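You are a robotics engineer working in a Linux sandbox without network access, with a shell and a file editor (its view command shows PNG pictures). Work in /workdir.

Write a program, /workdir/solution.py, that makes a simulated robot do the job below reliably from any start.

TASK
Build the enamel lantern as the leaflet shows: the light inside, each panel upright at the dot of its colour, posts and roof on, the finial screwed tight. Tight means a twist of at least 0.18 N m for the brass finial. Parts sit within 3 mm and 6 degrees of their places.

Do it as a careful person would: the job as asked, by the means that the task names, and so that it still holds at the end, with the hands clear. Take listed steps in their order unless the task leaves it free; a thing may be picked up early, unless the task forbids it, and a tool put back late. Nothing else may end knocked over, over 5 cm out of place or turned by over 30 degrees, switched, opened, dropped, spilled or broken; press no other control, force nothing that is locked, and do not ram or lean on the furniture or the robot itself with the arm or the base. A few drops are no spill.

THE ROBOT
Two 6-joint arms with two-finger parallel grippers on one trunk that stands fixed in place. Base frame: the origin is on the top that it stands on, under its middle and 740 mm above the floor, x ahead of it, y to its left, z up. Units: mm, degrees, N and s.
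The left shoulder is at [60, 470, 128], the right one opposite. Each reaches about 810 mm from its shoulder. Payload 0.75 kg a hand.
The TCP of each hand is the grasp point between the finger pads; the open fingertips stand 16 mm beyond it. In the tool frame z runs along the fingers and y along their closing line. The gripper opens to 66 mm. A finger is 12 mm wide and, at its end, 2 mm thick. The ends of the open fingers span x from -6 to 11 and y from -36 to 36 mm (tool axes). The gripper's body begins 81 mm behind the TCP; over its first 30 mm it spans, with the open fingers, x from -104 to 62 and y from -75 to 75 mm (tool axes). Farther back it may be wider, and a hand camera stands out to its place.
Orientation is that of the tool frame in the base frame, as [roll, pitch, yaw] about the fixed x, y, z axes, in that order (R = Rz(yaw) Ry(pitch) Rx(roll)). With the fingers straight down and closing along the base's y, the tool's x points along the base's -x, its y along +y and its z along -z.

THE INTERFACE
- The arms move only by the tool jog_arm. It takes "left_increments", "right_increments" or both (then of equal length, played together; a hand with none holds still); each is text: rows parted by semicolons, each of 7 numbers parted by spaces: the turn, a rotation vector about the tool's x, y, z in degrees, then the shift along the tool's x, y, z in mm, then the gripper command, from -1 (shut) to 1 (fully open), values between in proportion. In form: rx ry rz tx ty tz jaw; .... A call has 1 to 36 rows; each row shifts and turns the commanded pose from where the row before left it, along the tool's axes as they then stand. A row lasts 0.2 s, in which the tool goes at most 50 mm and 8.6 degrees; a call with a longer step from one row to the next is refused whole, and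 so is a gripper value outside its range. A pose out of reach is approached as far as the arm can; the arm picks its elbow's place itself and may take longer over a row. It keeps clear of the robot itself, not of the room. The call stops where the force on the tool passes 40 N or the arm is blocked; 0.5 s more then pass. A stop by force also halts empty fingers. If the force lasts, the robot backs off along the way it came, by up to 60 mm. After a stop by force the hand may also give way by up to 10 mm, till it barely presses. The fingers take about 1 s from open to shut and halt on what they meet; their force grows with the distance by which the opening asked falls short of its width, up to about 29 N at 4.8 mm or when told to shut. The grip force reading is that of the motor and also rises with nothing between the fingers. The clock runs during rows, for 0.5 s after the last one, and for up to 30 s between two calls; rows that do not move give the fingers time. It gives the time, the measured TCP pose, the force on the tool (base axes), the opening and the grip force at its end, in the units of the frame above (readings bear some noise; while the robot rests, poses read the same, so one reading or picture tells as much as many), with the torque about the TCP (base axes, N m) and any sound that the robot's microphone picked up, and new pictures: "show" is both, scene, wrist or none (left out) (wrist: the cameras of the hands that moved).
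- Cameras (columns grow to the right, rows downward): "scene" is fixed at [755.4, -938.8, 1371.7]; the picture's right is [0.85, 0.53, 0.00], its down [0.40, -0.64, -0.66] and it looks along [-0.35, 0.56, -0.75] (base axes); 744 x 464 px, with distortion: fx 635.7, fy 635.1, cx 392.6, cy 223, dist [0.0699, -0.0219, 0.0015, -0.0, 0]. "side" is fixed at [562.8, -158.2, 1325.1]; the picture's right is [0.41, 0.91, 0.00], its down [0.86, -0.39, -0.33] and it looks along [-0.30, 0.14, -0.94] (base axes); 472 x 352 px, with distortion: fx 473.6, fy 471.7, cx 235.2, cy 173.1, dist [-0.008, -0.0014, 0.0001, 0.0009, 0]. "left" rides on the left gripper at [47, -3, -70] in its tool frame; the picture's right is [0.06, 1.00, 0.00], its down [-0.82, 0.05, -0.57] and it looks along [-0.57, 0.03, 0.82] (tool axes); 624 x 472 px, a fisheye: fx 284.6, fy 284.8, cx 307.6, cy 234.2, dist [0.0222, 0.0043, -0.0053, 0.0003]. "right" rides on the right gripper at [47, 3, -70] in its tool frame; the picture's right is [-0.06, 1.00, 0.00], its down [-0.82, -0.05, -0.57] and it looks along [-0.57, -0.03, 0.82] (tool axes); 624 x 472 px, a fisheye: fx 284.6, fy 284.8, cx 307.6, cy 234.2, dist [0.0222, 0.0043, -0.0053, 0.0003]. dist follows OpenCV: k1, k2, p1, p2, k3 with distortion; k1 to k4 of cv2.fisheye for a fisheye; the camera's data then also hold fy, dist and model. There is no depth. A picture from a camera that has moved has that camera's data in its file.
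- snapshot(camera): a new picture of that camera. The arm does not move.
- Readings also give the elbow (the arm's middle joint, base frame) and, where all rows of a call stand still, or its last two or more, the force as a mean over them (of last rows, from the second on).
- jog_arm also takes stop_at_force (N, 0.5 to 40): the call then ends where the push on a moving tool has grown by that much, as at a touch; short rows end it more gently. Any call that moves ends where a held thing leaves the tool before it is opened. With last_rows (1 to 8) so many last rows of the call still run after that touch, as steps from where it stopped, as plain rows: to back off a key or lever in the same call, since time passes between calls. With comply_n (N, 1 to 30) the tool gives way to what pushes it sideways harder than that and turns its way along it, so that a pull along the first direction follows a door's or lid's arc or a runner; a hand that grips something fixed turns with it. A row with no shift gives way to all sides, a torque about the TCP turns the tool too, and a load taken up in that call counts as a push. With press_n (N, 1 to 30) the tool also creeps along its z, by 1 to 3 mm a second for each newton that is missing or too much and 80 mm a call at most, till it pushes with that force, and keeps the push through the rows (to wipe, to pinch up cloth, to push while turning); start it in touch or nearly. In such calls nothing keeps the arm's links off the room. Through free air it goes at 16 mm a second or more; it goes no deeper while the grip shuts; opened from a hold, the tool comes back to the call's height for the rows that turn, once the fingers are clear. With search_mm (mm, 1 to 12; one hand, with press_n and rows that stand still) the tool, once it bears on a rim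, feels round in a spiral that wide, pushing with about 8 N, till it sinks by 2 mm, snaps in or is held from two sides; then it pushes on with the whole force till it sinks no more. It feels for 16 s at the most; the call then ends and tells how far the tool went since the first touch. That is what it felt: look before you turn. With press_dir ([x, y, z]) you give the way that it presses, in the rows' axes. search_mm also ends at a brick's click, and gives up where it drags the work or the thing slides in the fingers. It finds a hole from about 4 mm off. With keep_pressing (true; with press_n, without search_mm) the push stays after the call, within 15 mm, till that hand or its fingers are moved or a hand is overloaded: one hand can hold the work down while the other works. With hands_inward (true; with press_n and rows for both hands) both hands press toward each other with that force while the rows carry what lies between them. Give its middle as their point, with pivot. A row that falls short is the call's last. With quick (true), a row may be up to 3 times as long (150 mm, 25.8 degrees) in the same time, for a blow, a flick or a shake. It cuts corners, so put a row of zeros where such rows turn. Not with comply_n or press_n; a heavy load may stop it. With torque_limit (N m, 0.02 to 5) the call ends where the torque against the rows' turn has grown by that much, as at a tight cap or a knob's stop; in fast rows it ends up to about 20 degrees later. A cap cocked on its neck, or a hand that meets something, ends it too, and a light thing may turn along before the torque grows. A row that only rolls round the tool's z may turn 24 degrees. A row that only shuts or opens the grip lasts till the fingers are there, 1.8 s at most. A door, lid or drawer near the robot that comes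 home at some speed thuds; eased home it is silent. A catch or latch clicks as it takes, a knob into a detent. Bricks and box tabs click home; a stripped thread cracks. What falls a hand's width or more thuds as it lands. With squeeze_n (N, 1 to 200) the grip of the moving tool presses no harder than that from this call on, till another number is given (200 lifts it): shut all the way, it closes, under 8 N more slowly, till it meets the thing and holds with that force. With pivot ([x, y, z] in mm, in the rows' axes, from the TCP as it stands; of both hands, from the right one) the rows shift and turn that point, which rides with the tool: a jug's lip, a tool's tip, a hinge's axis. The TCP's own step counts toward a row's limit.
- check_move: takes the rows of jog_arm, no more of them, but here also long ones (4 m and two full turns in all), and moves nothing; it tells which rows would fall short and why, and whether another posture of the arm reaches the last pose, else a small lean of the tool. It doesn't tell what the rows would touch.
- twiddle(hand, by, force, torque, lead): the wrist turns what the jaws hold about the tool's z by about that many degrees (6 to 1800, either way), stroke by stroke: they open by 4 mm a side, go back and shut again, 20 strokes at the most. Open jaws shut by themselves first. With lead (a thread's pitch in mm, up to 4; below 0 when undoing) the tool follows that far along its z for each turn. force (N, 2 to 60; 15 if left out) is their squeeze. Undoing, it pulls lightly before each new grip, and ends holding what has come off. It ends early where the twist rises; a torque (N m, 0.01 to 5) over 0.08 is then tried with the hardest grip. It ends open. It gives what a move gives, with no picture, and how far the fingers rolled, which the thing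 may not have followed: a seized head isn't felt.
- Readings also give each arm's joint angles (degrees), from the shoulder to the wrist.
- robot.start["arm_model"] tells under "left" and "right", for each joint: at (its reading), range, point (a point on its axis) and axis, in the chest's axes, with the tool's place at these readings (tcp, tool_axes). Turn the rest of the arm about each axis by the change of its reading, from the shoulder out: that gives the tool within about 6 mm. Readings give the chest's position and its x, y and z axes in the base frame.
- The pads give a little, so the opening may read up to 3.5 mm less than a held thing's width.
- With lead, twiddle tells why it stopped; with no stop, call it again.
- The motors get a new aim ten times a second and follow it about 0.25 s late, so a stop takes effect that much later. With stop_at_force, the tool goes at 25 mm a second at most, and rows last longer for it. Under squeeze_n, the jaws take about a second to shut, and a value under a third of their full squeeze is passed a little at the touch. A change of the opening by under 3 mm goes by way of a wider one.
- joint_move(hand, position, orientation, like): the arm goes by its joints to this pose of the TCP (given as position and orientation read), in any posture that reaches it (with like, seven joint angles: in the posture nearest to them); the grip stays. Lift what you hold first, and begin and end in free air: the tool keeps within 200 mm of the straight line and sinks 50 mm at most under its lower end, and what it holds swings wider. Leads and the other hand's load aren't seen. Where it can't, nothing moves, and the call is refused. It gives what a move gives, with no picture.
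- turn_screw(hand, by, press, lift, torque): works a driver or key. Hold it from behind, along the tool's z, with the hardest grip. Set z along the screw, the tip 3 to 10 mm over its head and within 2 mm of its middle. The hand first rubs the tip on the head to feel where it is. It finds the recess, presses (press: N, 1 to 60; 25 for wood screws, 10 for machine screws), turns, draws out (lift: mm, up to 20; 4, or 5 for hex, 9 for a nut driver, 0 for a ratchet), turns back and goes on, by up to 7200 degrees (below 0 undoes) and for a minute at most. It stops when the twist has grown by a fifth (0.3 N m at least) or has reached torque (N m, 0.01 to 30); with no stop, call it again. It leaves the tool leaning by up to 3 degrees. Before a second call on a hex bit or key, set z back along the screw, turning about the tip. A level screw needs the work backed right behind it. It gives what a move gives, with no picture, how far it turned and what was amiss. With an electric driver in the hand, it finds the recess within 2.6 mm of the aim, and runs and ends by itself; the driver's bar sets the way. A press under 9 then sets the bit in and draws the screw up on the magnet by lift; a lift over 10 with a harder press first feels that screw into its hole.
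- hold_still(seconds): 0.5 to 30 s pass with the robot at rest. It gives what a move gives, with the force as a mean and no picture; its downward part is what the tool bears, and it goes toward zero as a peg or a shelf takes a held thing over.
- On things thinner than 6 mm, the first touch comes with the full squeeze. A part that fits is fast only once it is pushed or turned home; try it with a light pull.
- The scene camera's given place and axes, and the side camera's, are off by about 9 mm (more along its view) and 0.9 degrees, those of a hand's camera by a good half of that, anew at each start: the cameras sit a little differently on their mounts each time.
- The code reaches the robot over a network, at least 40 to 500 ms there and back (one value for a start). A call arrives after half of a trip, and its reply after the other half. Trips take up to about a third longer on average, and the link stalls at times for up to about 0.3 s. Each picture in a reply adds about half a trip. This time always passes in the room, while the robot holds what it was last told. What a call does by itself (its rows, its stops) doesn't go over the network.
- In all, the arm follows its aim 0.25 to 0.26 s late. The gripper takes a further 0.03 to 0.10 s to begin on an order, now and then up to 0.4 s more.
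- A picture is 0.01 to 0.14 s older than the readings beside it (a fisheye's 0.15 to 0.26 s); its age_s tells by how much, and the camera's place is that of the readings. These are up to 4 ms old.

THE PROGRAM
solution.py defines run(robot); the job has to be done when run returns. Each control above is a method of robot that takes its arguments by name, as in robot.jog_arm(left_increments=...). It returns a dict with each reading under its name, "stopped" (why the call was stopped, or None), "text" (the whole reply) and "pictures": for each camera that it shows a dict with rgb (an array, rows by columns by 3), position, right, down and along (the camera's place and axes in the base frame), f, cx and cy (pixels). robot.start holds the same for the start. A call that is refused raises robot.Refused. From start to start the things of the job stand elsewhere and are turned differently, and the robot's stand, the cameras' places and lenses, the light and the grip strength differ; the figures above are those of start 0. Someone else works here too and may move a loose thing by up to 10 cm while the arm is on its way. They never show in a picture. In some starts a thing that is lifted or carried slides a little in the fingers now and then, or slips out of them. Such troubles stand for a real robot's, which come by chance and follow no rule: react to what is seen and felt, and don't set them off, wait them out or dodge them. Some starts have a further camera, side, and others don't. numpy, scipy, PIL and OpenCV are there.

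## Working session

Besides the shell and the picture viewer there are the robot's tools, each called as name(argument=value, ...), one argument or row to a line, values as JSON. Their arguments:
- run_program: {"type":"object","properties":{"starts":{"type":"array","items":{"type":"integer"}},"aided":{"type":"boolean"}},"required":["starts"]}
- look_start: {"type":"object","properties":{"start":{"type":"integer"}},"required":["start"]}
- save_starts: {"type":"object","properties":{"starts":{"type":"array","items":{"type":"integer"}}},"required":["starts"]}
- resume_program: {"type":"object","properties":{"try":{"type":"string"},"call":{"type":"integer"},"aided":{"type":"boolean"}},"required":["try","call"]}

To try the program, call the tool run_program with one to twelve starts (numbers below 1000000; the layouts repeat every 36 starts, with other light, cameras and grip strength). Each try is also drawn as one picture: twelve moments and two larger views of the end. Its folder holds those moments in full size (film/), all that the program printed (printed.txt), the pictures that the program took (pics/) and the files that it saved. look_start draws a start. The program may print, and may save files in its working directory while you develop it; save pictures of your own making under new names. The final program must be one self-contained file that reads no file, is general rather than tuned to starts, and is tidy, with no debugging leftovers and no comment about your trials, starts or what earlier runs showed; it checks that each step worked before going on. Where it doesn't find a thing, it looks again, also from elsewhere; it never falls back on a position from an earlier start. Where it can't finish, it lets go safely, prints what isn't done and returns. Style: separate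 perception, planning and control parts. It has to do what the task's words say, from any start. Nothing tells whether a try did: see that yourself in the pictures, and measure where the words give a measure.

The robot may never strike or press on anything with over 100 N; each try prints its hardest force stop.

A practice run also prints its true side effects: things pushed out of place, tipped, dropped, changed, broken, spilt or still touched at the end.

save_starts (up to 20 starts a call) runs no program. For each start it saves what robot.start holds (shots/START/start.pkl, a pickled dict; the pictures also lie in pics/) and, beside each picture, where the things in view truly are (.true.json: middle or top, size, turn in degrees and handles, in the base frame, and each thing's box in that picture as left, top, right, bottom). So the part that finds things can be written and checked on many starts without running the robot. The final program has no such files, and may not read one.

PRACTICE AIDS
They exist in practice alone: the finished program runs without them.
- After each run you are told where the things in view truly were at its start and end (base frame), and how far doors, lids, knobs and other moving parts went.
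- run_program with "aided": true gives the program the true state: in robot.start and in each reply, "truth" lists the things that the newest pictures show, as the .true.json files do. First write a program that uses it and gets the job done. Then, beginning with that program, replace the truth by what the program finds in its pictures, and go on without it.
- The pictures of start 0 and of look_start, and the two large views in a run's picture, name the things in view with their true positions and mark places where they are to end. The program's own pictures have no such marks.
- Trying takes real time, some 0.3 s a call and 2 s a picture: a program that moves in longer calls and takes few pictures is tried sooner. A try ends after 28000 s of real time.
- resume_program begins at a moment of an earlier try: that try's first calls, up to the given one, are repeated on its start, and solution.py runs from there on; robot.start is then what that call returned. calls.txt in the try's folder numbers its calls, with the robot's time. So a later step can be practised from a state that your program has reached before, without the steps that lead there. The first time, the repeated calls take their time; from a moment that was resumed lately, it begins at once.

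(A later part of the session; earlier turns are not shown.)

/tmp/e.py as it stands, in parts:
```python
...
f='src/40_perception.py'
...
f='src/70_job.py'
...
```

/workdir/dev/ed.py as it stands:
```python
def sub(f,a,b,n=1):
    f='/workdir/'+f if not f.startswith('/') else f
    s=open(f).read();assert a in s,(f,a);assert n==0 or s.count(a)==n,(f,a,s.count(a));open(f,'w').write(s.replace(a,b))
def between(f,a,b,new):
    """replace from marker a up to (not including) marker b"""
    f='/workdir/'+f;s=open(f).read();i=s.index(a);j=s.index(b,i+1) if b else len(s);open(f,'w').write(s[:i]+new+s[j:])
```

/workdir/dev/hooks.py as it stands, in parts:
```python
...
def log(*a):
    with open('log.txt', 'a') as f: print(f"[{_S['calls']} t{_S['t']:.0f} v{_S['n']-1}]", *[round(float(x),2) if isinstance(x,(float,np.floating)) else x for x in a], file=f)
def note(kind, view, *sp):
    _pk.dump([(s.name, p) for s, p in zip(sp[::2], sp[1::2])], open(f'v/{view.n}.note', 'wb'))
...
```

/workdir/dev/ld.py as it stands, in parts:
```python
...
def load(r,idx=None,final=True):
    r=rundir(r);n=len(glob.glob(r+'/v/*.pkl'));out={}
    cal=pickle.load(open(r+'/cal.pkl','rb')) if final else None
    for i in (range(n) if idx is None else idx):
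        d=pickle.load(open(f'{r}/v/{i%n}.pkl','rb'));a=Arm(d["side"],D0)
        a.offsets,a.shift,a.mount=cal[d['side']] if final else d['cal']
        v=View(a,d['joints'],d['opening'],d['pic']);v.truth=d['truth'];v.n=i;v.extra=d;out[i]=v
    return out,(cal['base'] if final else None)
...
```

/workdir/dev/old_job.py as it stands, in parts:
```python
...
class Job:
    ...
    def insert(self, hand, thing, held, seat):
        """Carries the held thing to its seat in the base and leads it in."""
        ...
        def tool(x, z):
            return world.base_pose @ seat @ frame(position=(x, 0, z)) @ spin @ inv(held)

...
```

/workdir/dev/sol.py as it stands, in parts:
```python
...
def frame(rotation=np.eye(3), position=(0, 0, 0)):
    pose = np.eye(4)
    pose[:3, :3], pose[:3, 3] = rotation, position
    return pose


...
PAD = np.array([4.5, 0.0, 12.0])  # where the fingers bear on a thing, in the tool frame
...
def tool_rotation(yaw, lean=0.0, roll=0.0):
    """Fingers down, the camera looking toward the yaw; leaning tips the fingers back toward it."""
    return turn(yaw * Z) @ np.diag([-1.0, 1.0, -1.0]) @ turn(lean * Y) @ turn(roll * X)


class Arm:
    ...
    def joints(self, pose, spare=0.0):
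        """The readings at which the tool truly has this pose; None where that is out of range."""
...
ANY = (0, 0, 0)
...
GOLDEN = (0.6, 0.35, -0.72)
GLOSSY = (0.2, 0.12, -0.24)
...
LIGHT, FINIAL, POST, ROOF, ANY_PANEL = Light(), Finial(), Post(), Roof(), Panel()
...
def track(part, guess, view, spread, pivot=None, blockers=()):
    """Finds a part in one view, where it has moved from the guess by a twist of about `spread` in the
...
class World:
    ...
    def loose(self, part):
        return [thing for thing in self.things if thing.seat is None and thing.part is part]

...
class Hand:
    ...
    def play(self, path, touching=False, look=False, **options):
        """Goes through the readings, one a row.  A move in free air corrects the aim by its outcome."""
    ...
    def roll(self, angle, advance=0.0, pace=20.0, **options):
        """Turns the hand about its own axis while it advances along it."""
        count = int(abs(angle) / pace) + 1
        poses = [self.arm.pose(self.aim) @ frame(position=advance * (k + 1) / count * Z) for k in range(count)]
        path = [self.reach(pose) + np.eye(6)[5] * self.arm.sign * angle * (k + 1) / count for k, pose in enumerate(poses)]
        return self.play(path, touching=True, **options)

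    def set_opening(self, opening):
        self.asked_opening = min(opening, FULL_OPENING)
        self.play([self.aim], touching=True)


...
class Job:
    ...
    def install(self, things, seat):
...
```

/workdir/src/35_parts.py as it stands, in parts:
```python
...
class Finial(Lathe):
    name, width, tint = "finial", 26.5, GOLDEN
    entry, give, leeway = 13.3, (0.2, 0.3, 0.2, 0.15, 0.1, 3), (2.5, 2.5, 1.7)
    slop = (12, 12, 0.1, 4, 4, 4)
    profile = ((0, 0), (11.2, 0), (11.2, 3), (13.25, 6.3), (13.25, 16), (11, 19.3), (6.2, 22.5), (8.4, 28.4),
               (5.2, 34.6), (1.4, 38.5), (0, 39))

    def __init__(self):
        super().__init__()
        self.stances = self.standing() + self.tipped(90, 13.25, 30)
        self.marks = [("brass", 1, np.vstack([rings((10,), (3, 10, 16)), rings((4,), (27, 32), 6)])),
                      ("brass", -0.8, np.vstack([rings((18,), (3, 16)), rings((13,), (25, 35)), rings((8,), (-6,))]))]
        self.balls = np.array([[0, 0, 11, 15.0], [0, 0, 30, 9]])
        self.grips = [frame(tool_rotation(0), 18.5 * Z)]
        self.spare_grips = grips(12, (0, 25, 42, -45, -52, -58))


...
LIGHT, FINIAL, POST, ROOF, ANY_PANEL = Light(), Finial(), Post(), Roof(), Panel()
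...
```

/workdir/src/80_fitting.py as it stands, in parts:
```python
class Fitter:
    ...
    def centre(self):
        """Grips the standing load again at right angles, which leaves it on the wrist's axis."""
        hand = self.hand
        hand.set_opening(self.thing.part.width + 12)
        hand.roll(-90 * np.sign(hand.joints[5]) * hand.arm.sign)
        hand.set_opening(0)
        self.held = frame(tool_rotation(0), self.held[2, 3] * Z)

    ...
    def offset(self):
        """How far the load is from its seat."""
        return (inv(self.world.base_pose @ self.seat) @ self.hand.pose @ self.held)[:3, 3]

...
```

```bash
cd /workdir; cat src/70_survey.py src/80_fitting.py src/90_job.py
```

```text
UNSEEN = Solid.box((-100, -420, 0), (400, 420, 195))  # where things may stand before they are found
HALVES = {"right": ((-60, -440), (360, 40)), "left": ((-60, -40), (360, 440))}
KIT = ((ANY_PANEL, "right", 6), (POST, "left", 6), (ROOF, "left", 1), (LIGHT, "right", 1), (FINIAL, "right", 1))
HOLDER = Solid.box((-10, -22, -10), (10, 22, 15))


class Surveyor:
    """Takes the cameras round and keeps the world up to date with what they see."""

    def __init__(self, hands, world):
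        self.hands, self.world, self.overviews = hands, world, {}

    def router(self, hand):
        return Router(hand.arm, [TABLE, *FIXTURES, UNSEEN], FULL_OPENING)

    def park(self, hand):
        pose = frame(tool_rotation(60 * hand.arm.sign), (300, -430 * hand.arm.sign, 260))
        router = self.router(hand) if not self.world.things else Router(hand.arm, self.world.obstacles(), hand.asked_opening)
        hand.travel(router, hand.arm.joints(pose))

    def glimpse_base(self, hand):
        """Finds the base roughly; the view that shows it, and its pose there."""
        router = self.router(hand)
        for target in ((230, 0, 20), (170, 60, 20), (280, -60, 20), (170, -60, 20), (280, 60, 20)):
            options = look_options(router, np.array(target, float), 330, leans=(0, 15))
            view = hand.travel(router, min(options, key=lambda q: abs(q - hand.joints).max()), look=True)
            fit = spot_base(view, np.array(target), 150)
            if fit:
                return view, fit.pose
        raise Trouble("the base is nowhere to be seen")

    def sight_base(self, hand, views):
        """Looks at the base from several sides; also sets the camera's mount."""
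        first, pose = self.glimpse_base(hand)
        router = self.router(hand)
        options = [first.joints] + look_options(router, np.r_[pose[:2, 3], 20], 325)
        postures = spread_out(options, np.array(options) * [3, 1, 1, 1.5, 1, 0.5], 6)[1:]
        seen = [first] + [hand.travel(router, joints, look=True) for joints in tour(hand.joints, postures)]
        calibrate_mount(hand.arm, views + seen)
        fits = [spot_base(view, pose[:3, 3], 70) for view in seen]
        return [(view, fit) for view, fit in zip(seen, fits) if fit]

    def calibrate(self):
        starts = {side: [hand.view()] for side, hand in self.hands.items()}
        for side, hand in self.hands.items():
            calibrate_mount(hand.arm, starts[side])
        self.park(self.hands["left"])
        found = []
        for side, hand in self.hands.items():
            found += self.sight_base(hand, starts[side])
            self.overviews[side] = self.look_over(hand)
            self.park(hand)
        pose, errors = calibrate_arms([hand.arm for hand in self.hands.values()], *zip(*found))
        log('cal', errors, twist(pose))
        self.world.set_base(pose)
        self.read_dots([view for view, _ in found])
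        for view in itertools.chain(*self.overviews.values()):
            view.refresh()

    def read_dots(self, views):
        pose, blockers = self.world.base_pose, [BASE.rod.moved(self.world.base_pose), *self.world.thing_solids()]
        self.world.dots = deal_colours([colour_shares(carry(pose, BASE.dot(k)), Z, views, blockers) for k in range(6)])

    def look_over(self, hand):
        """Views of the arm's half of the table."""
        router, postures = self.router(hand), []
        for x in (110, 240):
            options = look_options(router, np.array([x, -245.0 * hand.arm.sign, 50]), 330, leans=(-20, 0, 20))
            options.sort(key=lambda joints: abs(joints - hand.joints).max())
            postures += spread_out(options, [(hand.arm.pose(q) @ hand.arm.mount)[:3, 3] for q in options], 3)
        return [hand.travel(router, joints, look=True) for joints in tour(hand.joints, postures)]

    def take_stock(self):
        world = self.world
        for part, side, count in KIT:
            poses = find_parts(part, count, self.overviews[side], *HALVES[side], world.solids())
            if len(poses) < count:
                raise Trouble(f"a {part.name} is nowhere to be seen")
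            world.things += [Thing(part, pose) for pose in poses]
        panels = world.loose(ANY_PANEL)
        shares = [colour_shares(carry(panel.pose, panel.part.enamel), panel.pose[:3, 0], self.overviews["right"],
                                world.solids(panel)) for panel in panels]
        for panel, colour in zip(panels, deal_colours(shares)):
            panel.part = PANELS[colour]
            world.clutter.append(HOLDER.moved(panel.pose))
        world.spots = plain_spots(sum(self.overviews.values(), []), world.solids())
        log('stock', *[f"\n   {t} {carry(t.pose, t.part.middle)} {t.pose[:3, 2]}" for t in world.things])

    def inspect(self, hand, thing):
        """Looks at a thing that may lie any way round from near by, and from three sides."""
        middle = carry(thing.pose, thing.part.middle)
        router = Router(hand.arm, self.world.obstacles(), hand.asked_opening)
        options = look_options(router, middle, 180, leans=(-25, 0, 20), rolls=(-25, 0, 25))
        options.sort(key=lambda joints: abs(joints - hand.joints).max())
        postures = spread_out(options, [(hand.arm.pose(q) @ hand.arm.mount)[:3, 3] for q in options], 3)
        views = [hand.travel(router, joints, look=True) for joints in tour(hand.joints, postures)]
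        pose = find_stance(thing.part, middle, views, self.world.solids(thing))
        if pose is None:
            raise Trouble(f"the {thing} is not where it was")
        thing.pose = pose
        log('inspect', thing, carry(pose, thing.part.middle), pose[:3, 2])

    def look_round(self, hand, target, distance, count, **angles):
        """Views of a point from so many sides."""
        router = Router(hand.arm, self.world.obstacles(), hand.asked_opening)
        options = look_options(router, target, distance, **angles)
        options.sort(key=lambda joints: abs(joints - hand.joints).max())
        postures = spread_out(options, [(hand.arm.pose(q) @ hand.arm.mount)[:3, 3] for q in options], count)
        return [hand.travel(router, joints, look=True) for joints in tour(hand.joints, postures)]


class Fitter:
    """Moves parts: from where they are into a hand, and from there to the table or to their seats."""

    def __init__(self, hand, world):
        self.hand, self.world = hand, world
        self.thing, self.held = None, None  # what is in the hand, and its pose in the tool frame

    def router(self):
        hand, thing = self.hand, self.thing
        if thing is None:
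            return Router(hand.arm, self.world.obstacles(), hand.asked_opening)
        return carrier(hand.arm, self.world, thing, self.held)

    def pick(self, thing, hold):
        """Takes the thing by this hold and lifts it."""
        hand, part = self.hand, thing.part
        hand.asked_opening = min(part.width + 14, FULL_OPENING)
        view = hand.arrive(self.router(), way_down(thing.pose @ hold)[0])
        seen = track(part, thing.pose, view, np.minimum(part.slop, (2, 2, 5, 4, 4, 2)), blockers=self.world.solids(thing))
        note('pick', view, part, seen.pose)
        log('pick', thing, seen.colours, seen.outline, twist(inv(thing.pose) @ seen.pose))
        if min(seen.colours, seen.outline) < 0.3:
            raise Trouble(f"the {thing} is not where it was")
        thing.pose = seen.pose
        for _ in range(3):
            hand.run_in(way_down(thing.pose @ hold))
            miss = inv(thing.pose @ hold) @ hand.pose
            log('  at grasp', twist(miss))
            if norm(miss[:3, 3] / part.leeway) < 1:
                break
        hand.set_opening(0)
        self.thing, self.held = thing, squared(part, inv(hand.pose) @ thing.pose)
        if part is FINIAL and np.allclose(hold[:2, 3], 0):
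            self.centre()
        self.check_grip()
        self.see_load(hand.slide([shifted(hand.pose, RUN_UP * Z)], 5, look=True))

    def centre(self):
        """Grips the standing load again at right angles, which leaves it on the wrist's axis."""
        hand = self.hand
        hand.set_opening(self.thing.part.width + 12)
        hand.roll(-90 * np.sign(hand.joints[5]) * hand.arm.sign)
        hand.set_opening(0)
        self.held = frame(tool_rotation(0), self.held[2, 3] * Z)

    def check_grip(self):
        if abs(self.hand.opening - self.thing.part.width + 1) > 4:
            thing, self.thing = self.thing, None
            raise Trouble(f"the {thing} is not in the fingers")

    def see_load(self, view):
        """Finds how the load lies in the hand."""
        self.check_grip()
        thing = self.thing
        seen = track(thing.part, view.tool @ self.held, view, thing.part.give, view.tool @ frame(position=PAD),
                     self.world.solids(thing))
        note('held', view, thing.part, seen.pose)
        log('  held', self.hand.opening, seen.colours, seen.outline, (inv(view.tool) @ seen.pose)[:3, 3], twist(inv(view.tool @ self.held) @ seen.pose)[[0, 1, 5]])
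        if seen.colours < 0.15:
            raise Trouble(f"the {thing} does not lie in the hand as it should")
        self.held, thing.pose = inv(view.tool) @ seen.pose, seen.pose

    def see_base(self, view):
        """Finds the base anew, so that it is known as this hand sees it here."""
        world = self.world
        shape, seat, blockers = BASE, np.eye(4), world.thing_solids()
        for roof in world.fitted(ROOF):
            shape, seat, blockers = ROOF, roof.seat, self.thing.solids if self.thing else []
        fit = fit_edges(shape, world.base_pose @ seat, [view], [0.4, 0.4, 1, 3, 3, 2], (9, *WIDE), blockers)
        note('base', view, *([self.thing.part, self.thing.pose] if self.thing else []), shape, fit.pose)
        log('  base', fit.share, fit.support, twist(inv(world.base_pose @ seat) @ fit.pose))
        if fit.share > 0.5 and fit.support > 25:
            world.set_base(fit.pose @ inv(seat))
            return True
        return False

    def preview(self, pose):
        """Looks at the base from this pose of the tool."""
        if not self.see_base(self.hand.arrive(self.router(), pose)):
            raise Trouble("the base is not where it was")

    def straighten(self, panel, hold):
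        """Brings a leaning panel upright between the fingers, which stop just short of gripping it."""
        hand = self.hand
        hand.asked_opening = STRADDLE
        self.preview(way_down(panel.pose @ hold)[0])
        hand.run_in(way_down(panel.pose @ hold))
        for gap in (8, 11.5, 15, 24):
            hand.set_opening(gap + 10 * abs(hold[2, 1]))
        hand.slide([shifted(hand.pose, RUN_UP * Z)], 5)

    def set_down(self, way, spin):
        """Stands the load at the end of a way, or on the tray if there is one."""
        hand, thing = self.hand, self.thing
        spin = plan_delivery(hand.arm, self.world, thing, self.held, hand.joints, way, spin)
        if spin is None:
            raise Trouble(f"the {thing} cannot be set down as it is held")
        self.see_load(hand.arrive(self.router(), way[0] @ spin @ inv(self.held)))
        for level in (TRAY_TOP, 0):
            hand.slide([shifted(way[-1], (level - 5) * Z) @ spin @ inv(self.held)], 2.5, touching=True)
            pose = hand.pose @ self.held
            log('  set down', level, pose[:3, 3])
            if pose[2, 3] > level - 2:
                break
        hand.set_opening(thing.part.width + 14)
        thing.pose, self.thing = levelled(pose), None
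        hand.slide([shifted(hand.pose, RUN_UP * Z)], 5)

    def over_seat(self, offset):
        """The tool's pose that puts the load at this offset from its seat."""
        return self.world.base_pose @ self.seat @ frame(position=offset) @ self.spin @ inv(self.held)

    def offset(self):
        """How far the load is from its seat."""
        return (inv(self.world.base_pose @ self.seat) @ self.hand.pose @ self.held)[:3, 3]

    def see_both(self, view):
        self.see_load(view)
        if self.thing.part is not ROOF and not self.see_base(view):
            raise Trouble("the base is not where it was")
        log('   seen', self.offset())

    def take_aim(self, aim):
        """Runs in toward the seat till the load hovers over this point of it.  A part that has to
        pass between others tries that out beside them first."""
        part = self.thing.part
        asides = [part.aside / 2] * bool(part.aside) + [0] * 6
        for count, aside in enumerate(asides):
            way = way_in(part, frame(position=aim + aside * X))[:3]
            self.see_both(self.hand.run_in([self.over_seat(pose[:3, 3]) for pose in way], look=True))
            miss = self.offset() - way[-1][:3, 3]
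            if not aside and norm(miss * [1, 1, 0.3]) < 0.7 + 0.15 * count:
                return
        raise Trouble(f"the {self.thing} cannot be aimed at its place")

    def lead_in(self, seat, spin):
        """Carries the load to its seat in the base and starts it in."""
        hand, thing, part = self.hand, self.thing, self.thing.part
        way = way_in(part, self.world.base_pose @ seat)
        self.seat, self.spin = seat, plan_delivery(hand.arm, self.world, thing, self.held, hand.joints, way, spin)
        if self.spin is None:
            raise Trouble(f"the {thing} cannot be led in as it is held")
        log(' insert', thing, hand.reach(self.over_seat((0, 0, 0))), angle_between(self.held[:3, 2], -Z))
        self.see_both(hand.travel(self.router(), hand.reach(way[0] @ self.spin @ inv(self.held)), look=True))
        for aim in PROBES:
            self.take_aim(aim)
            hand.slide([shifted(hand.pose, (part.entry - 8 - self.offset()[2]) * Z)], 2.5, touching=True)
            log('   tried', self.offset(), hand.reply[hand.side + '_force'])
            if self.offset()[2] < part.entry - 4.5 or part is FINIAL:
                return
            hand.slide([shifted(hand.arm.pose(hand.aim), 18 * Z)], 4, touching=True)
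        raise Trouble(f"the {thing} does not go in")

    def put_home(self):
        """Lowers the load that is started in and lets go of it."""
        hand, world, thing, part = self.hand, self.world, self.thing, self.thing.part
        x, y, _ = self.offset()
        self.see_both(hand.slide([self.over_seat((x / 2, y / 2, part.release))], 4, touching=True, look=True))
        log('   home', self.offset(), hand.reply[hand.side + '_force'])
        hand.set_opening(part.width + 5)
        thing.seat, thing.pose, self.thing = self.seat @ self.spin, world.base_pose @ self.seat @ self.spin, None
        view = hand.slide([shifted(hand.pose, RUN_UP * Z)], 5, look=True)
        self.see_base(view)
        seen = track(part, thing.pose, view, [2, 4, 2, 1, 1, 4], thing.pose, world.thing_solids(thing))
        note('done', view, part, seen.pose, BASE, world.base_pose)
        log('  RELEASED', seen.colours, seen.outline, twist(inv(thing.pose) @ seen.pose))


PROBES = [0 * X, 0 * X, *(r * heading(a + 30 * r) for r in (1.8, 3.6) for a in (0, 180, 60, 240, 120, 300))]


# ----------------------------------------------------------------------------------------------
# The job
# ----------------------------------------------------------------------------------------------

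class Job:
    def __init__(self, robot):
        self.hands = {side: Hand(robot, side) for side in ("right", "left")}
        self.world = World()
        self.busy = None
        self.surveyor = Surveyor(self.hands, self.world)
        self.fitters = {side: Fitter(hand, self.world) for side, hand in self.hands.items()}

    def use(self, side):
        """The fitter of this side, with the other arm out of its way."""
        if self.busy not in (None, side):
            self.surveyor.park(self.hands[self.busy])
        self.busy = side
        return self.fitters[side]

    def install(self, things, seat):
        mark(self)
        world, part = self.world, things[0].part
        way = way_in(part, world.base_pose @ seat)
        arms = sorted((hand.arm for hand in self.hands.values()), key=lambda arm: norm(arm.shoulder - things[0].pose[:3, 3]))
        plan = plan_transfer(arms, world, things, way, part.grips)
        if plan is None:
            staging = plan_staging(arms, world, things[0], way)
            if staging is None:
                raise Trouble(f"the {things[0]} cannot be brought to its place")
            plan, down = staging
            log('staging', plan.side, down[-1][:3, 3], angle_between(plan.hold[:3, 2], -Z))
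            self.use(plan.side).pick(plan.thing, plan.hold)
            self.use(plan.side).set_down(down, plan.spin)
            return self.install(things, seat)
        fitter = self.use(plan.side)
        if part is ROOF:
            fitter.preview(way[2] @ plan.spin @ plan.hold)
        fitter.pick(plan.thing, plan.hold)
        fitter.lead_in(seat, plan.spin)
        if part is FINIAL: return
        fitter.put_home()

    def leaning(self):
        world, fitter = self.world, self.fitters[self.busy]
        panels = [thing for thing in world.fitted() if isinstance(thing.part, Panel)]
        fitter.hand.asked_opening = FULL_OPENING
        scores = 0
        for view in self.surveyor.look_round(fitter.hand, carry(world.base_pose, 90 * Z), 250, 3, leans=(-35, -20), rolls=(-10, 0, 10)):
            fitter.see_base(view)
            scores += np.array([lean_scores(p.part, p.pose, view, world.solids(p)) for p in panels])
        leans = np.array(LEANS)[scores.argmax(1)]
        log('leans', [(int(bearing(p.pose[:3, 3] - world.base_pose[:3, 3]) % 360), float(a * np.sign(p.seat[:3, 0] @ p.seat[:3, 3])), round(float(s), 2)) for p, a, s in zip(panels, leans, scores.max(1))])
        return [panel for panel, lean in zip(panels, leans) if abs(lean) > 1.4]

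    def set_upright(self):
        mark(self)
        for _ in range(7):
            leaning = self.leaning()
            if not leaning:
                return
            for panel in leaning:
                plans = {side: plan_straddle(hand.arm, self.world, panel) for side, hand in self.hands.items()}
                side = min(plans, key=lambda side: plans[side][0] + 3 * (side != self.busy))
                self.use(side).straighten(panel, plans[side][1])
        raise Trouble("a panel does not stay upright")

    def far_first(self, side, seats):
        far = max(range(6), key=lambda k: norm((self.world.base_pose @ seats(k))[:2, 3] - self.hands[side].arm.shoulder[:2]))
        return (far + np.array([0, 1, -1, 2, -2, 3])) % 6

    def is_open(self, seat):
        return all(norm(thing.seat[:3, 3] - seat[:3, 3]) > 1 for thing in self.world.fitted())

    def build(self):
        world, right = self.world, self.hands["right"]
        for light in world.loose(LIGHT):
            self.surveyor.inspect(right, light)
            self.install([light], frame(position=BASE.PLATE * Z))
        for k in self.far_first("right", BASE.slot):
            if self.is_open(BASE.slot(k)):
                self.install(world.loose(PANELS[world.dots[k]]), BASE.slot(k))
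        if not world.fitted(POST):
            self.use(self.busy or "right")
            self.set_upright()
        for k in self.far_first("left", BASE.pin):
            if self.is_open(BASE.pin(k)):
                self.install(world.loose(POST), BASE.pin(k))
        for roof in world.loose(ROOF):
            self.set_upright()
            self.install([roof], frame(position=ROOF.SEAT * Z))
        for finial in world.loose(FINIAL):
            self.use("right")
            self.surveyor.inspect(right, finial)
            self.install([finial], frame(position=(ROOF.SEAT + ROOF.height) * Z))
        mark(self)


def run(robot):
    job = Job(robot)
    job.surveyor.calibrate()
    job.surveyor.take_stock()
    job.build()
```

```bash
cd /workdir; cat dev/hooks.py; cat dev/x4.py; cat build.py; cat dev/nv.py; cat dev/lg.sh; cat dev/st.py; cat dev/ld.py
```

```text
# ---------------- development hooks
import pickle as _pk, time as _tm, traceback as _tb, sys as _sys, os as _os
cv2.setNumThreads(1)
np.set_printoptions(precision=2, suppress=True, linewidth=220)
_S = dict(n=0, calls=0, t=0, truth=None, t0=_tm.time(), job=None)
def log(*a):
    with open('log.txt', 'a') as f: print(f"[{_S['calls']} t{_S['t']:.0f} v{_S['n']-1}]", *[round(float(x),2) if isinstance(x,(float,np.floating)) else x for x in a], file=f)
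def note(kind, view, *sp):
    _pk.dump([(s.name, p) for s, p in zip(sp[::2], sp[1::2])], open(f'v/{view.n}.note', 'wb'))
def _leans(T):
    T = T['things'] if isinstance(T, dict) else T
    b = [t for t in T if 'base' in t['name']]
    if b: _S['b'] = np.array(b[0]['centre'])
    if 'b' not in _S: return
    L = _S.setdefault('L', {}); ch = False
    for t in T:
        d = np.array(t['centre']) - _S['b']
        if 'panel' in t['name'] and norm(d[:2]) < 70 and t['centre'][2] < 76.5:
            k = int(bearing(d) % 360 // 10 * 10); k = min(list(L) + [k], key=lambda j: abs(wrapped(j - k)) - 25 * (j in L)); x = round(norm(d[:2]) - 57.15)
            if abs(L.get(k, 99) - x) > 1: L[k] = x; ch = True
    if ch: log('LEANS', L)
_play = Hand.play
def _p(self, path, touching=False, **k):
    a, sl = self.aim, self.slack
    r = _play(self, path, touching, **k)
    with open('moves.txt', 'a') as f: print(_S['calls'], self.arm.sign, int(touching), len(path), self.opening, *np.r_[a, path[-1], self.joints, sl, self.slack].round(3), file=f)
    return r
Hand.play = _p
class _Spy:
    def __init__(s, r): s._r = r; s.start = r.start; s.Refused = r.Refused
    def __getstate__(s): return {}
    def __getattr__(s, k):
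        if k.startswith('_'): raise AttributeError(k)
        f = getattr(s._r, k)
        def g(**kw):
            t0 = _tm.time(); r = f(**kw); _S['calls'] += 1; _S['t'] = r.get('t', _S['t'])
            if r.get('truth'): _S['truth'] = r['truth']; _leans(r['truth'])
            with open('replies.txt', 'a') as o: print(_S['calls'], k, round(_tm.time() - t0, 1), {a: b for a, b in kw.items() if 'incr' not in a}, r['text'].replace('\n', ' | '), file=o)
            if r.get('stopped'): log('STOPPED', r['stopped'])
            return r
        return g
_view = Hand.view
def _v(self):
    v = _view(self); v.n = _S['n']; _S['n'] += 1
    _os.makedirs('v', exist_ok=True)
    a = self.arm
    _pk.dump(dict(side=self.side, joints=self.joints, opening=self.opening, pic=self.reply['pictures'][self.side], truth=self.reply.get('truth'),
                  cal=(a.offsets, a.shift, a.mount), t=_S['t']), open(f'v/{v.n}.pkl', 'wb'))
    return v
Hand.view = _v
_cal = Surveyor.calibrate
def _c(s):
    _cal(s)
    _pk.dump({k: (h.arm.offsets, h.arm.shift, h.arm.mount) for k, h in s.hands.items()} | {'base': s.world.base_pose}, open('cal.pkl', 'wb'))
Surveyor.calibrate = _c
_PARTS = {p.name: p for p in (LIGHT, FINIAL, POST, ROOF, *PANELS.values())}
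def mark(job):
    w = job.world
    st = dict(hands={k: (h.arm.offsets, h.arm.shift, h.arm.mount, h.aim, h.slack, h.asked_opening) for k, h in job.hands.items()},
              base=w.base_pose, dots=w.dots, clutter=[tuple(s) for s in w.clutter],
              things=[dict(vars(t), part=t.part.name) for t in w.things], calls=_S['calls'],
              busy=job.busy, spots=w.spots, loads={k: (w.things.index(f.thing), f.held) for k, f in job.fitters.items() if f.thing})
    _os.makedirs('m', exist_ok=True); _pk.dump(st, open(f"m/{_S['calls']}.pkl", 'wb')); log('MARK')
def restore(job, st):
    w = job.world
    for k, h in job.hands.items(): h.arm.offsets, h.arm.shift, h.arm.mount, h.aim, h.slack, h.asked_opening = st['hands'][k]
    w.base_pose, w.dots, w.clutter = st['base'], st['dots'], [Solid(*s) for s in st['clutter']]
    w.things = [Thing(**{k: v for k, v in dict(t, part=_PARTS[(t.get('colour', '') + ' ' + t['part']).strip()]).items() if k != 'colour'}) for t in st['things']]
    for k, (i, held) in st['loads'].items(): job.fitters[k].thing, job.fitters[k].held = w.things[i], held
    _S['calls'] = st['calls']; job.busy = st.get('busy'); w.spots = st.get('spots', np.load('/workdir/dev/spots.npy'))
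    _pk.dump({k: (h.arm.offsets, h.arm.shift, h.arm.mount) for k, h in job.hands.items()} | {'base': w.base_pose}, open('cal.pkl', 'wb'))
RESUME = None
def resumed(job): job.build()
_run = run
def run(robot):
    try:
        if RESUME:
            r, c = RESUME.split(':')
            robot = _Spy(robot); s0 = _pk.load(open('/workdir/shots/0/start.pkl', 'rb'))
            real = robot.start; robot.start = s0
            job = Job(robot); robot.start = real
            for h in job.hands.values(): h.read(real)
            restore(job, _pk.load(open(f'/workdir/runs/{r}/m/{c}.pkl', 'rb')))
            resumed(job)
        else: _run(_Spy(robot))
    except Trouble as e: log('TROUBLE', e)
    except Exception: log('EXC', _tb.format_exc()[-700:])
    log('END real', round(_tm.time() - _S['t0']), 'cpu', round(_tm.process_time()))
def resumed(job):
    w, L = job.world, job.hands['left']; f = job.fitters['left']
    job.install(w.loose(FINIAL), frame(position=(ROOF.SEAT + ROOF.height) * Z))
    def rep(k, look=False):
        if look: v = L.play([L.aim], touching=True, look=True); note('x', v, FINIAL, L.pose @ f.held)
        log(k, f.offset(), round(L.joints[5]), L.opening, L.reply['left_force'], L.reply['left_ft_torque'], L.reply.get('heard'), [(t['centre'], t['yaw'], t['tilt']) for t in L.reply['truth'] if 'finial' in t['name'] or 'base' in t['name']] if look else '')
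    rep('touch', True)
    s = L.arm.sign
    L.roll(-160 - s * L.aim[5], pace=15); rep('back')
    for k in range(5):
        for j in range(2):
            L.roll(160, 1.0, pace=15); rep('on', j)
        L.set_opening(33); rep('open')
        L.roll(-320); rep('back', True)
        L.set_opening(0); rep('shut')
import glob,sys,re
src=''.join(open(f).read() for f in sorted(glob.glob('/workdir/src/*.py'))).rstrip()+'\n'
clean=''.join(l for l in src.splitlines(True) if not re.match(r'\s*(log|note|mark)\(',l))
open('/workdir/dev/sol.py','w').write(clean)
compile(clean,'sol.py','exec')
if len(sys.argv)>1:
    if sys.argv[1]=='final': src=clean
    else:
        src+='\n\n'+open('/workdir/dev/hooks.py').read()
        for a in sys.argv[1:]:
            if '=' in a: src+='\n'+a+'\n'
            elif a!='dev': src+='\n\n'+open(f'/workdir/dev/{a}.py').read()
    open('/workdir/solution.py','w').write(src)
    compile(src,'solution.py','exec')
print(clean.count('\n'),'lines')
from ld import *
import sys,os
SH={p.name:p for p in(BASE,LIGHT,FINIAL,POST,ANY_PANEL,ROOF,*PANELS.values())}
def notes(r,i):
    f=rundir(r)+f'/v/{i}.note';return [(SH[n],p) for n,p in pickle.load(open(f,'rb'))] if os.path.exists(f) else []
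def one(r,i,mode='',size=440):
    v=load(r,[i],final=False)[0][i];N=notes(r,i)
    pts=[(E(s,p,v),(0,255,255) if s is BASE else (255,0,255)) for s,p in N] if 'n' not in mode else []
    if 'f' in mode or not N: return draw(v,pts,s=size/472,r=12)
    s,p=N[0];u=v.project(carry(p,s.solids[0].moved(np.eye(4)).outline()));lo,hi=u.min(0),u.max(0);h=max((hi-lo).max()*.58,45)
    if 'b' in mode: lo=hi=v.project(p[:3,3]);h=45
    c=(lo+hi)/2;return draw(v,pts,(c[0]-h,c[1]-h,2*h,2*h),size/(2*h),r=16)
if __name__=='__main__':
    r=sys.argv[1];ims=[];size=440;cols=4
    for a in sys.argv[2:]:
        if a.startswith('s='): size=int(a[2:]);continue
        if a.startswith('c='): cols=int(a[2:]);continue
        if '_' in a: r=a;continue
        ims.append(one(r,int(a.rstrip('fnb')),a.lstrip('0123456789'),size))
    show(ims,min(cols,len(ims)))
#!/bin/bash
# lg.sh run [tail n]
grep -v '^  *File\|^    \|^$' /workdir/runs/$1/log.txt | tail -${2:-20} | cut -c1-${3:-170}
from ld import *
P={p.name:p for p in (LIGHT,FINIAL,POST,ROOF,*PANELS.values())}
def state(r,k=-1):
    fs=sorted(glob.glob(rundir(r)+'/m/*.pkl'),key=lambda f:int(f.split('/')[-1][:-4]))
    st=pickle.load(open(fs[k] if k<20 else f'{rundir(r)}/m/{k}.pkl','rb'))
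    w=World();w.base_pose,w.dots,w.clutter=st['base'],st['dots'],[Solid(*s) for s in st['clutter']]
    w.things=[Thing(**{k: v for k, v in dict(t, part=P[(t.get('colour', '') + ' ' + t['part']).strip()]).items() if k != 'colour'}) for t in st['things']]
    A={};w.spots=st.get('spots',np.load('/workdir/dev/spots.npy'))
    for s,h in st['hands'].items():
        a=A[s]=Arm(s,D0);a.offsets,a.shift,a.mount=h[:3];a.at=h[3]
    return w,A
from sol import *
import sol,pickle,glob,time
np.set_printoptions(precision=2,suppress=True,linewidth=200)
D0=pickle.load(open('/workdir/shots/0/start.pkl','rb'))
def rundir(r):
    return r if r.startswith('/') else '/workdir/runs/'+r
def load(r,idx=None,final=True):
    r=rundir(r);n=len(glob.glob(r+'/v/*.pkl'));out={}
    cal=pickle.load(open(r+'/cal.pkl','rb')) if final else None
    for i in (range(n) if idx is None else idx):
        d=pickle.load(open(f'{r}/v/{i%n}.pkl','rb'));a=Arm(d["side"],D0)
        a.offsets,a.shift,a.mount=cal[d['side']] if final else d['cal']
        v=View(a,d['joints'],d['opening'],d['pic']);v.truth=d['truth'];v.n=i;v.extra=d;out[i]=v
    return out,(cal['base'] if final else None)
def ortho(v,z,low,high,res=2):
    xs=np.arange(high[0],low[0],-res);ys=np.arange(high[1],low[1],-res)
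    P=np.stack(np.meshgrid(xs,ys,[z],indexing='ij'),-1)[:,:,0]*1.
    uv=v.project(P);return (sample(v.rgb,uv)*sample(v.clear,uv)[...,None]).astype(np.uint8)
def draw(v,pts=(),box=None,s=1,gamma=.75,label=None,r=14):
    im=v.rgb
    if box is None: box=(0,0,im.shape[1],im.shape[0])
    M=np.array([[s,0,-box[0]*s],[0,s,-box[1]*s]],float)
    c=cv2.warpAffine(im.astype(np.uint8),M,(int(round(box[2]*s)),int(round(box[3]*s))),flags=cv2.INTER_CUBIC);c=(255*(c/255.)**gamma).astype(np.uint8)
    for P,col in pts:
        if len(P):
          for q in (v.project(np.asarray(P,float).reshape(-1,3))-box[:2])*s:
            if np.all(abs(q)<5000): cv2.circle(c,(int(q[0]*16),int(q[1]*16)),r,col,-1,cv2.LINE_AA,4)
    cv2.putText(c,str(getattr(v,'n','') if label is None else label),(3,14),0,.5,(255,255,0),1)
    return c
def zoom(v,centre,radius,pts=(),size=330,**k):
    u=v.project(np.array(centre,float));h=radius/norm(v.eye-centre)*290
    return draw(v,pts,(u[0]-h,u[1]-h,2*h,2*h),size/(2*h),**k)
def show(ims,cols=3):
    h=max(i.shape[0] for i in ims);w=max(i.shape[1] for i in ims);S=np.zeros((h*((len(ims)+cols-1)//cols),w*cols,3),np.uint8)
    for k,i in enumerate(ims): S[k//cols*h:k//cols*h+i.shape[0],k%cols*w:k%cols*w+i.shape[1]]=i
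    cv2.imwrite('/workdir/pics/m.png',S[...,::-1])
def E(shape,pose,v): return carry(pose,shape.edges(carry(inv(pose),v.eye)).points)
```

View /workdir/pics/m.png

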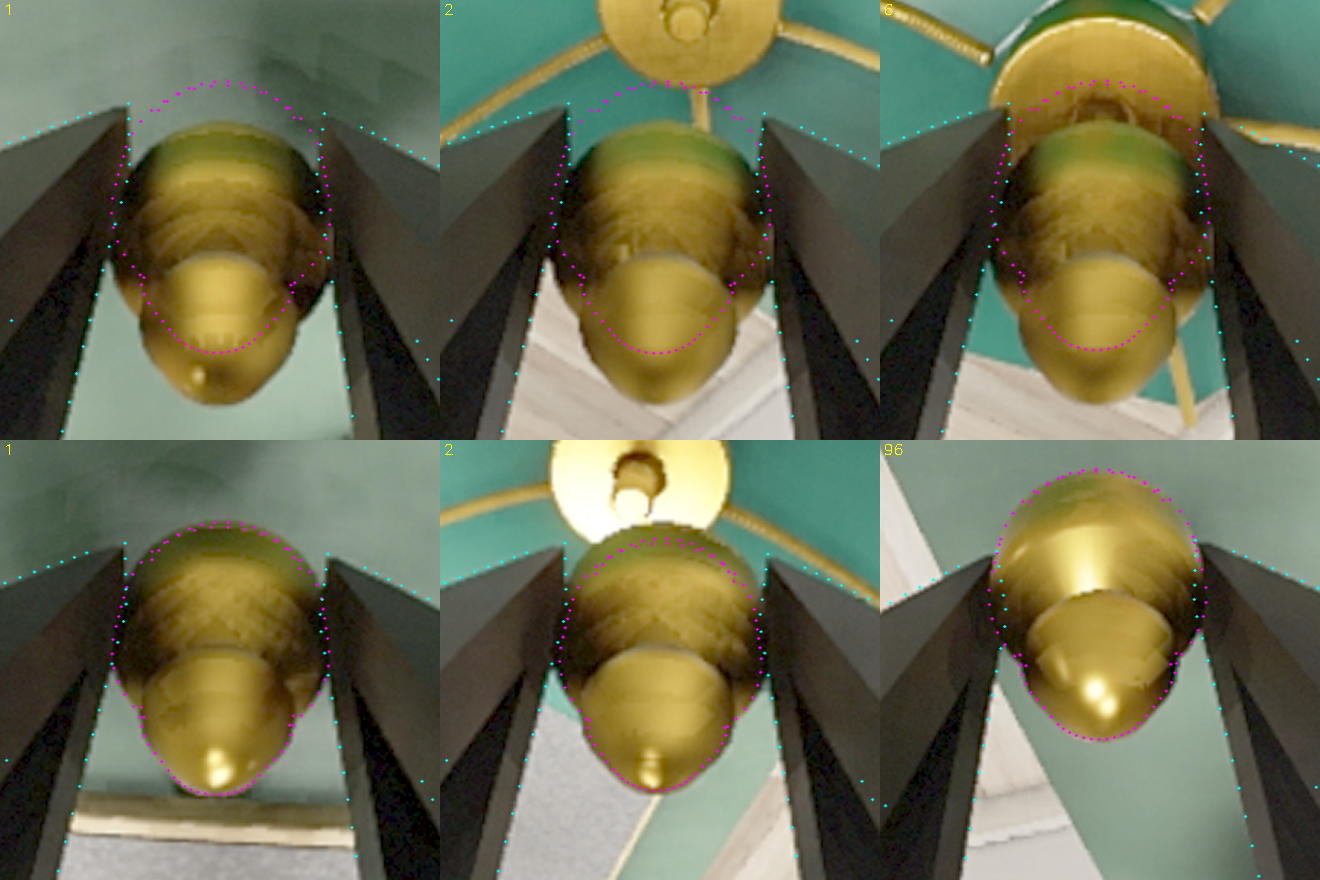

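```bash
cd /workdir; ls runs; cd dev; ./lg.sh 023_start6 70 230
```

```text
003_start11
004_start11
005_start11
005_start3
006_start11
006_start20
006_start3
007_start22
007_start29
007_start4
008_start25
009_start16
009_start24
009_start3
009_start7
010_start24
010_start28
010_start5
011_start0
011_start4
012_start0
012_start16
012_start6
013_start0
013_start4
013_start6
014_start6
015_start6
016_start6
017_start6
018_start6
019_start6
020_start6
021_start6
022_start6
023_start6
[286 t0 v-1] MARK
[287 t1137 v-1] LEANS {10: 0, 260: 1, 310: 0, 200: -6, 80: 1}
[289 t1148 v0] pick finial 0.7 0.57 [ 0.12  0.38 -0.02  0.2   3.21 -0.67]
[290 t1152 v0]   at grasp [-0.03  0.06 -0.08  1.25  0.69 -0.85]
[295 t1161 v1]   held 25.4 0.23 -0.08 [ 0.05 -0.   19.33] [-0.05 -0.03 -0.69]
[295 t1161 v1]  insert finial [ 70.48  26.82  58.7   -1.22  95.94 101.61] 0.06
[296 t1166 v2]   held 25.4 0.2 -0.18 [ 0.06 -0.01 19.31] [0.02 0.03 0.03]
[296 t1166 v2]   base 0.73 140.55 [ 0.08  0.07 -5.69  1.1   0.29 -0.13]
[296 t1166 v2]    seen [ 8.19 -3.92 45.4 ]
[297 t1172 v3]   held 25.4 0.21 -0.15 [ 0.1  -0.   19.84] [ 0.   -0.05 -0.53]
[297 t1172 v3]   base 0.78 108.23 [-0.09  0.04  0.14 -0.14 -0.33 -0.01]
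[297 t1172 v3]    seen [-5.49  3.91 17.23]
[298 t1178 v4]   held 25.4 0.18 -0.12 [ 0.02 -0.07 19.85] [-0.03 -0.08 -0.01]
[298 t1178 v4]   base 0.77 115.34 [ 0.05 -0.1  -0.02  0.01 -0.17  0.24]
[298 t1178 v4]    seen [ 0.92 -0.05 16.42]
[299 t1185 v5]   held 25.4 0.17 -0.13 [-0.05 -0.09 19.81] [-0.03 -0.08  0.04]
[299 t1185 v5]   base 0.79 114.65 [ 0.02  0.06 -0.1  -0.02  0.08 -0.17]
[299 t1185 v5]    seen [ 0.97  0.19 17.17]
[300 t1187 v5]    tried [ 0.7 -0.3  7.9] [4.4, -11.3, 4.6]
[301 t1189 v6] touch [ 0.69 -0.19  7.91] 96 25.4 [4.0, -11.2, 2.4] [0.07, 0.02, 0.05] None [([222.0, 13.0, 94.0], -10.0, 0), ([225.0, 16.0, 207.0], 179.0, 1)]
[302 t1191 v6] back [0.25 1.67 7.83] 159 25.4 [1.1, -2.2, -1.8] [-0.06, -0.06, -0.04] None 
[303 t1194 v6] on [0.41 2.07 7.92] 0 25.4 [2.5, -4.1, 0.2] [0.03, -0.02, 0.1] None 
[305 t1198 v7] on [0.58 0.77 7.83] -161 25.4 [2.1, -6.6, 2.6] [-0.02, 0.01, 0.09] None [([222.0, 13.0, 94.0], -10.0, 0), ([218.0, 17.0, 207.0], -78.0, 1)]
[306 t1200 v7] open [-0.2   0.75  7.76] -161 33.0 [2.4, -9.5, 3.3] [0.08, -0.02, 0.05] thud 
[308 t1206 v8] back [-0.18  2.15  6.34] 160 33.0 [0.8, -4.4, 0.5] [-0.05, -0.04, -0.05] None [([222.0, 13.0, 94.0], -10.0, 0), ([138.0, 195.0, 30.0], -150.0, 0)]
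[309 t1207 v8] shut [2.79 1.96 6.41] 160 7.0 [-0.5, 3.0, -0.5] [-0.09, -0.05, -0.05] None 
[310 t1208 v8] STOPPED stopped in row 4 (left hand): the held thing left the tool; the commanded pose is now the measured one
[310 t1208 v8] TROUBLE the left arm stopped: stopped in row 4 (left hand): the held thing left the tool; the commanded pose is now the measured one
[310 t1208 v8] END real 128 cpu 2
```

```bash
cd /workdir; python3 build.py; cd dev; cat > t50.py <<'E'
from nv import *
import sys
res=[]
for tint in (GOLDEN,GLOSSY,ANY):
  FINIAL.tint=tint
  for r,ids in (('022_start6',(1,2,3,4)),('023_start6',(1,2,3,4,5,6,7))):
    V,_=load(r,ids,final=False)
    for i in ids:
        v=V[i];held=frame(tool_rotation(0),(0,0,19.5))
        s=track(FINIAL,v.tool@held,v,(0.2,0.5,0.2,3,0.3,4),v.tool@frame(position=PAD))
        s2=track(FINIAL,v.tool@held,v,(0.2,0.5,0.2,3,0.3,0.5),v.tool@frame(position=PAD))
        print(tint,r,i,(inv(v.tool)@s.pose)[:3,3],round(s.colours,2),round(s.outline,2),'|',(inv(v.tool)@s2.pose)[:3,3],round(s2.outline,2))
E
python3 t50.py
```

```text
1897 lines
(0.6, 0.35, -0.72) 022_start6 1 [-0.2  -0.03 19.44] 0.37 -0.01 | [-0.17 -0.03 19.39] -0.01
(0.6, 0.35, -0.72) 022_start6 2 [-5.7   0.02 26.4 ] 0.43 0.19 | [ 0.73  0.03 19.62] -0.12
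(0.6, 0.35, -0.72) 022_start6 3 [-5.26  0.03 24.96] 0.4 0.19 | [-2.77 -0.27 19.49] -0.07
(0.6, 0.35, -0.72) 022_start6 4 [-3.3   0.04 22.64] 0.38 0.18 | [-1.05  0.13 20.2 ] -0.07
(0.6, 0.35, -0.72) 023_start6 1 [ 0.11  0.07 19.73] 0.24 -0.08 | [ 0.22  0.08 19.62] -0.08
(0.6, 0.35, -0.72) 023_start6 2 [-0.98 -0.08 19.21] 0.23 -0.13 | [-1.16 -0.04 19.46] -0.13
(0.6, 0.35, -0.72) 023_start6 3 [ 3.55 -0.9  24.53] 0.43 0.06 | [ 5.29 -1.25 19.92] 0.03
(0.6, 0.35, -0.72) 023_start6 4 [ 9.88 -0.55 25.91] 0.38 0.31 | [11.54 -0.3  19.64] 0.22
(0.6, 0.35, -0.72) 023_start6 5 [10.73 -0.49 22.38] 0.4 0.34 | [11.47 -0.52 19.59] 0.24
(0.6, 0.35, -0.72) 023_start6 6 [ 5.77  0.18 29.17] 0.44 0.08 | [ 9.1  -0.82 18.92] 0.18
(0.6, 0.35, -0.72) 023_start6 7 [-3.6   0.37 15.52] 0.36 0.04 | [-7.21  0.3  19.1 ] 0.05
(0.2, 0.12, -0.24) 022_start6 1 [ 1.16 -0.01 18.14] 0.35 0.65 | [ 1.03  0.   18.41] 0.64
(0.2, 0.12, -0.24) 022_start6 2 [ 0.9  -0.03 18.42] 0.41 0.81 | [ 0.81 -0.03 18.6 ] 0.81
(0.2, 0.12, -0.24) 022_start6 3 [ 0.94 -0.06 18.36] 0.29 0.7 | [ 0.81 -0.05 18.62] 0.7
(0.2, 0.12, -0.24) 022_start6 4 [ 0.86 -0.04 18.49] 0.32 0.76 | [ 0.77 -0.03 18.66] 0.76
(0.2, 0.12, -0.24) 023_start6 1 [-2.53  0.35 13.77] 0.34 0.66 | [-8.24  0.46 19.1 ] 0.49
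(0.2, 0.12, -0.24) 023_start6 2 [-2.52  0.33 13.85] 0.29 0.66 | [-7.09  0.14 18.35] 0.54
(0.2, 0.12, -0.24) 023_start6 3 [ 3.21 -0.66 24.86] 0.43 0.31 | [ 0.32 -0.3  19.66] 0.13
(0.2, 0.12, -0.24) 023_start6 4 [ 9.98 -0.26 25.17] 0.39 0.49 | [11.55 -0.15 19.86] 0.51
(0.2, 0.12, -0.24) 023_start6 5 [10.69 -0.6  22.48] 0.4 0.54 | [11.39 -0.46 19.99] 0.51
(0.2, 0.12, -0.24) 023_start6 6 [ 6.    0.32 28.26] 0.45 0.38 | [ 9.06 -0.35 19.12] 0.38
(0.2, 0.12, -0.24) 023_start6 7 [-2.66  0.33 13.92] 0.37 0.52 | [-7.87  0.39 18.69] 0.4
(0, 0, 0) 022_start6 1 [ 1.16 -0.   18.12] 0.35 0.76 | [ 1.05  0.   18.4 ] 0.76
(0, 0, 0) 022_start6 2 [ 0.83 -0.05 18.47] 0.41 0.93 | [ 0.72 -0.04 18.68] 0.94
(0, 0, 0) 022_start6 3 [ 0.92 -0.06 18.42] 0.29 0.84 | [ 0.79 -0.05 18.67] 0.84
(0, 0, 0) 022_start6 4 [ 0.8  -0.02 18.55] 0.32 0.9 | [ 0.71 -0.01 18.75] 0.89
(0, 0, 0) 023_start6 1 [-2.49  0.36 13.71] 0.34 0.78 | [-8.35  0.45 19.18] 0.57
(0, 0, 0) 023_start6 2 [-2.45  0.34 13.78] 0.29 0.77 | [-6.84  0.15 18.13] 0.64
(0, 0, 0) 023_start6 3 [ 3.05 -0.23 24.82] 0.44 0.38 | [-0.11  0.41 19.99] 0.27
(0, 0, 0) 023_start6 4 [ 9.87 -0.05 25.61] 0.38 0.59 | [11.58 -0.13 19.83] 0.62
(0, 0, 0) 023_start6 5 [11.07 -0.39 21.18] 0.42 0.61 | [11.39 -0.45 20.02] 0.62
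(0, 0, 0) 023_start6 6 [ 6.17  0.18 27.75] 0.44 0.49 | [ 9.03 -0.31 19.18] 0.46
(0, 0, 0) 023_start6 7 [-2.56  0.33 13.85] 0.37 0.62 | [-7.9   0.41 18.88] 0.46
```

```bash
cd /workdir; python3 - <<'E'
import sys; sys.path.insert(0,'dev')
from ed import *
sub('src/35_parts.py','"finial", 26.5, GOLDEN','"finial", 26.5, GLOSSY')
sub('src/35_parts.py','(0.2, 0.3, 0.2, 0.15, 0.1, 3)','(0.2, 0.5, 0.2, 2, 0.3, 3)')
sub('src/80_fitting.py','''        if part is FINIAL and np.allclose(hold[:2, 3], 0):
            self.centre()
''','')
between('src/80_fitting.py','    def centre(self):','    def check_grip','')
E
cat dev/ed.py; grep -n "def check_grip" -B3 src/80_fitting.py
cat > dev/x4.py <<'E'
def resumed(job):
    w, L = job.world, job.hands['left']; f = job.fitters['left']
    job.install(w.loose(FINIAL), frame(position=(ROOF.SEAT + ROOF.height) * Z))
    def rep(k, look=False):
        if look:
            v = L.play([L.aim], touching=True, look=True)
            s = track(FINIAL, v.tool @ f.held, v, (1, 1, 0.2, 2, 2, 3), v.tool @ frame(position=PAD)); note('x', v, FINIAL, s.pose)
        log(k, f.offset(), round(L.joints[5]), L.opening, L.reply['left_force'], L.reply['left_ft_torque'], L.reply.get('heard'), ((inv(v.tool) @ s.pose)[:3, 3], round(s.outline, 2), [(t['centre'], t['yaw'], t['tilt']) for t in L.reply['truth'] if 'finial' in t['name'] or 'base' in t['name']]) if look else '')
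    rep('touch', True)
    s = L.arm.sign
    L.roll(-160 - s * L.aim[5], pace=15); rep('back', True)
    for k in range(3):
        for j in range(2):
            L.roll(160, 1.0, pace=15); rep('on', True)
        L.set_opening(33); rep('open')
        L.roll(-320); rep('back', True)
        L.set_opening(0); rep('shut', True)
E
python3 build.py x4 "RESUME='020_start6:286'"
```

```text
def sub(f,a,b,n=1):
    f='/workdir/'+f if not f.startswith('/') else f
    s=open(f).read();assert a in s,(f,a);assert n==0 or s.count(a)==n,(f,a,s.count(a));open(f,'w').write(s.replace(a,b))
def between(f,a,b,new):
    """replace from marker a up to (not including) marker b"""
    f='/workdir/'+f;s=open(f).read();i=s.index(a);j=s.index(b,i+1) if b else len(s);open(f,'w').write(s[:i]+new+s[j:])
33-        self.check_grip()
34-        self.see_load(hand.slide([shifted(hand.pose, RUN_UP * Z)], 5, look=True))
35-
36:    def check_grip(self):
1887 lines
```

resume_program(
  try="020_start6",
  call=286,
  aided=true,
)

```text
start 6: the program ran to its end; ended at 1199 s after 15 calls; force stops 0; side effects: none; picture: runs/024_start6/film.png
truly, at the start (base frame, mm): lantern base middle [222.0, 13.0, 94.0], turned -10.0 degrees; blue crane panel middle [200.0, -280.0, 67.0], turned 90.0 degrees; teal pine panel middle [125.0, -190.0, 67.0], turned 90.0 degrees; yellow blossom panel middle [50.0, -280.0, 67.0], turned 90.0 degrees; blue crane panel middle [50.0, -190.0, 67.0], turned 90.0 degrees; teal pine panel middle [200.0, -190.0, 67.0], turned 90.0 degrees; yellow blossom panel middle [125.0, -280.0, 67.0], turned 90.0 degrees; red lantern post middle [95.0, 195.0, 63.0], turned 90.0 degrees; red lantern post middle [95.0, 255.0, 63.0], turned 90.0 degrees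; red lantern post middle [95.0, 315.0, 63.0], turned 90.0 degrees; red lantern post middle [40.0, 195.0, 63.0], turned 90.0 degrees; red lantern post middle [40.0, 255.0, 63.0], turned 90.0 degrees; red lantern post middle [40.0, 315.0, 63.0], turned 90.0 degrees; cream ring light middle [246.0, -259.0, 29.0], turned 144.0 degrees; green lantern roof middle [220.0, 255.0, 34.0], turned 90.0 degrees; brass finial middle [327.0, -126.0, 20.0], turned 134.0 degrees
truly, at the end (base frame, mm): lantern base middle [225.0, 9.0, 94.0], turned -5.0 degrees; teal pine panel middle [220.0, -42.0, 75.0], turned 175.0 degrees; yellow blossom panel middle [271.0, -25.0, 75.0], turned 55.0 degrees; red lantern post middle [274.0, -113.0, 8.0], turned -61.0 degrees; red lantern post middle [187.0, -45.0, 83.0], turned 40.0 degrees; red lantern post middle [290.0, 3.0, 83.0], turned 176.0 degrees; green lantern roof middle [225.0, 9.0, 152.0], turned -130.0 degrees; brass finial middle [225.0, 9.0, 202.0], turned 171.0 degrees; post peg board middle [160.0, 255.0, 13.0], turned 90.0 degrees; panel rack board middle [165.0, -235.0, 12.0], turned 90.0 degrees; lantern leaflet middle [-212.0, 9.0, 133.0], turned 92.0 degrees
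```

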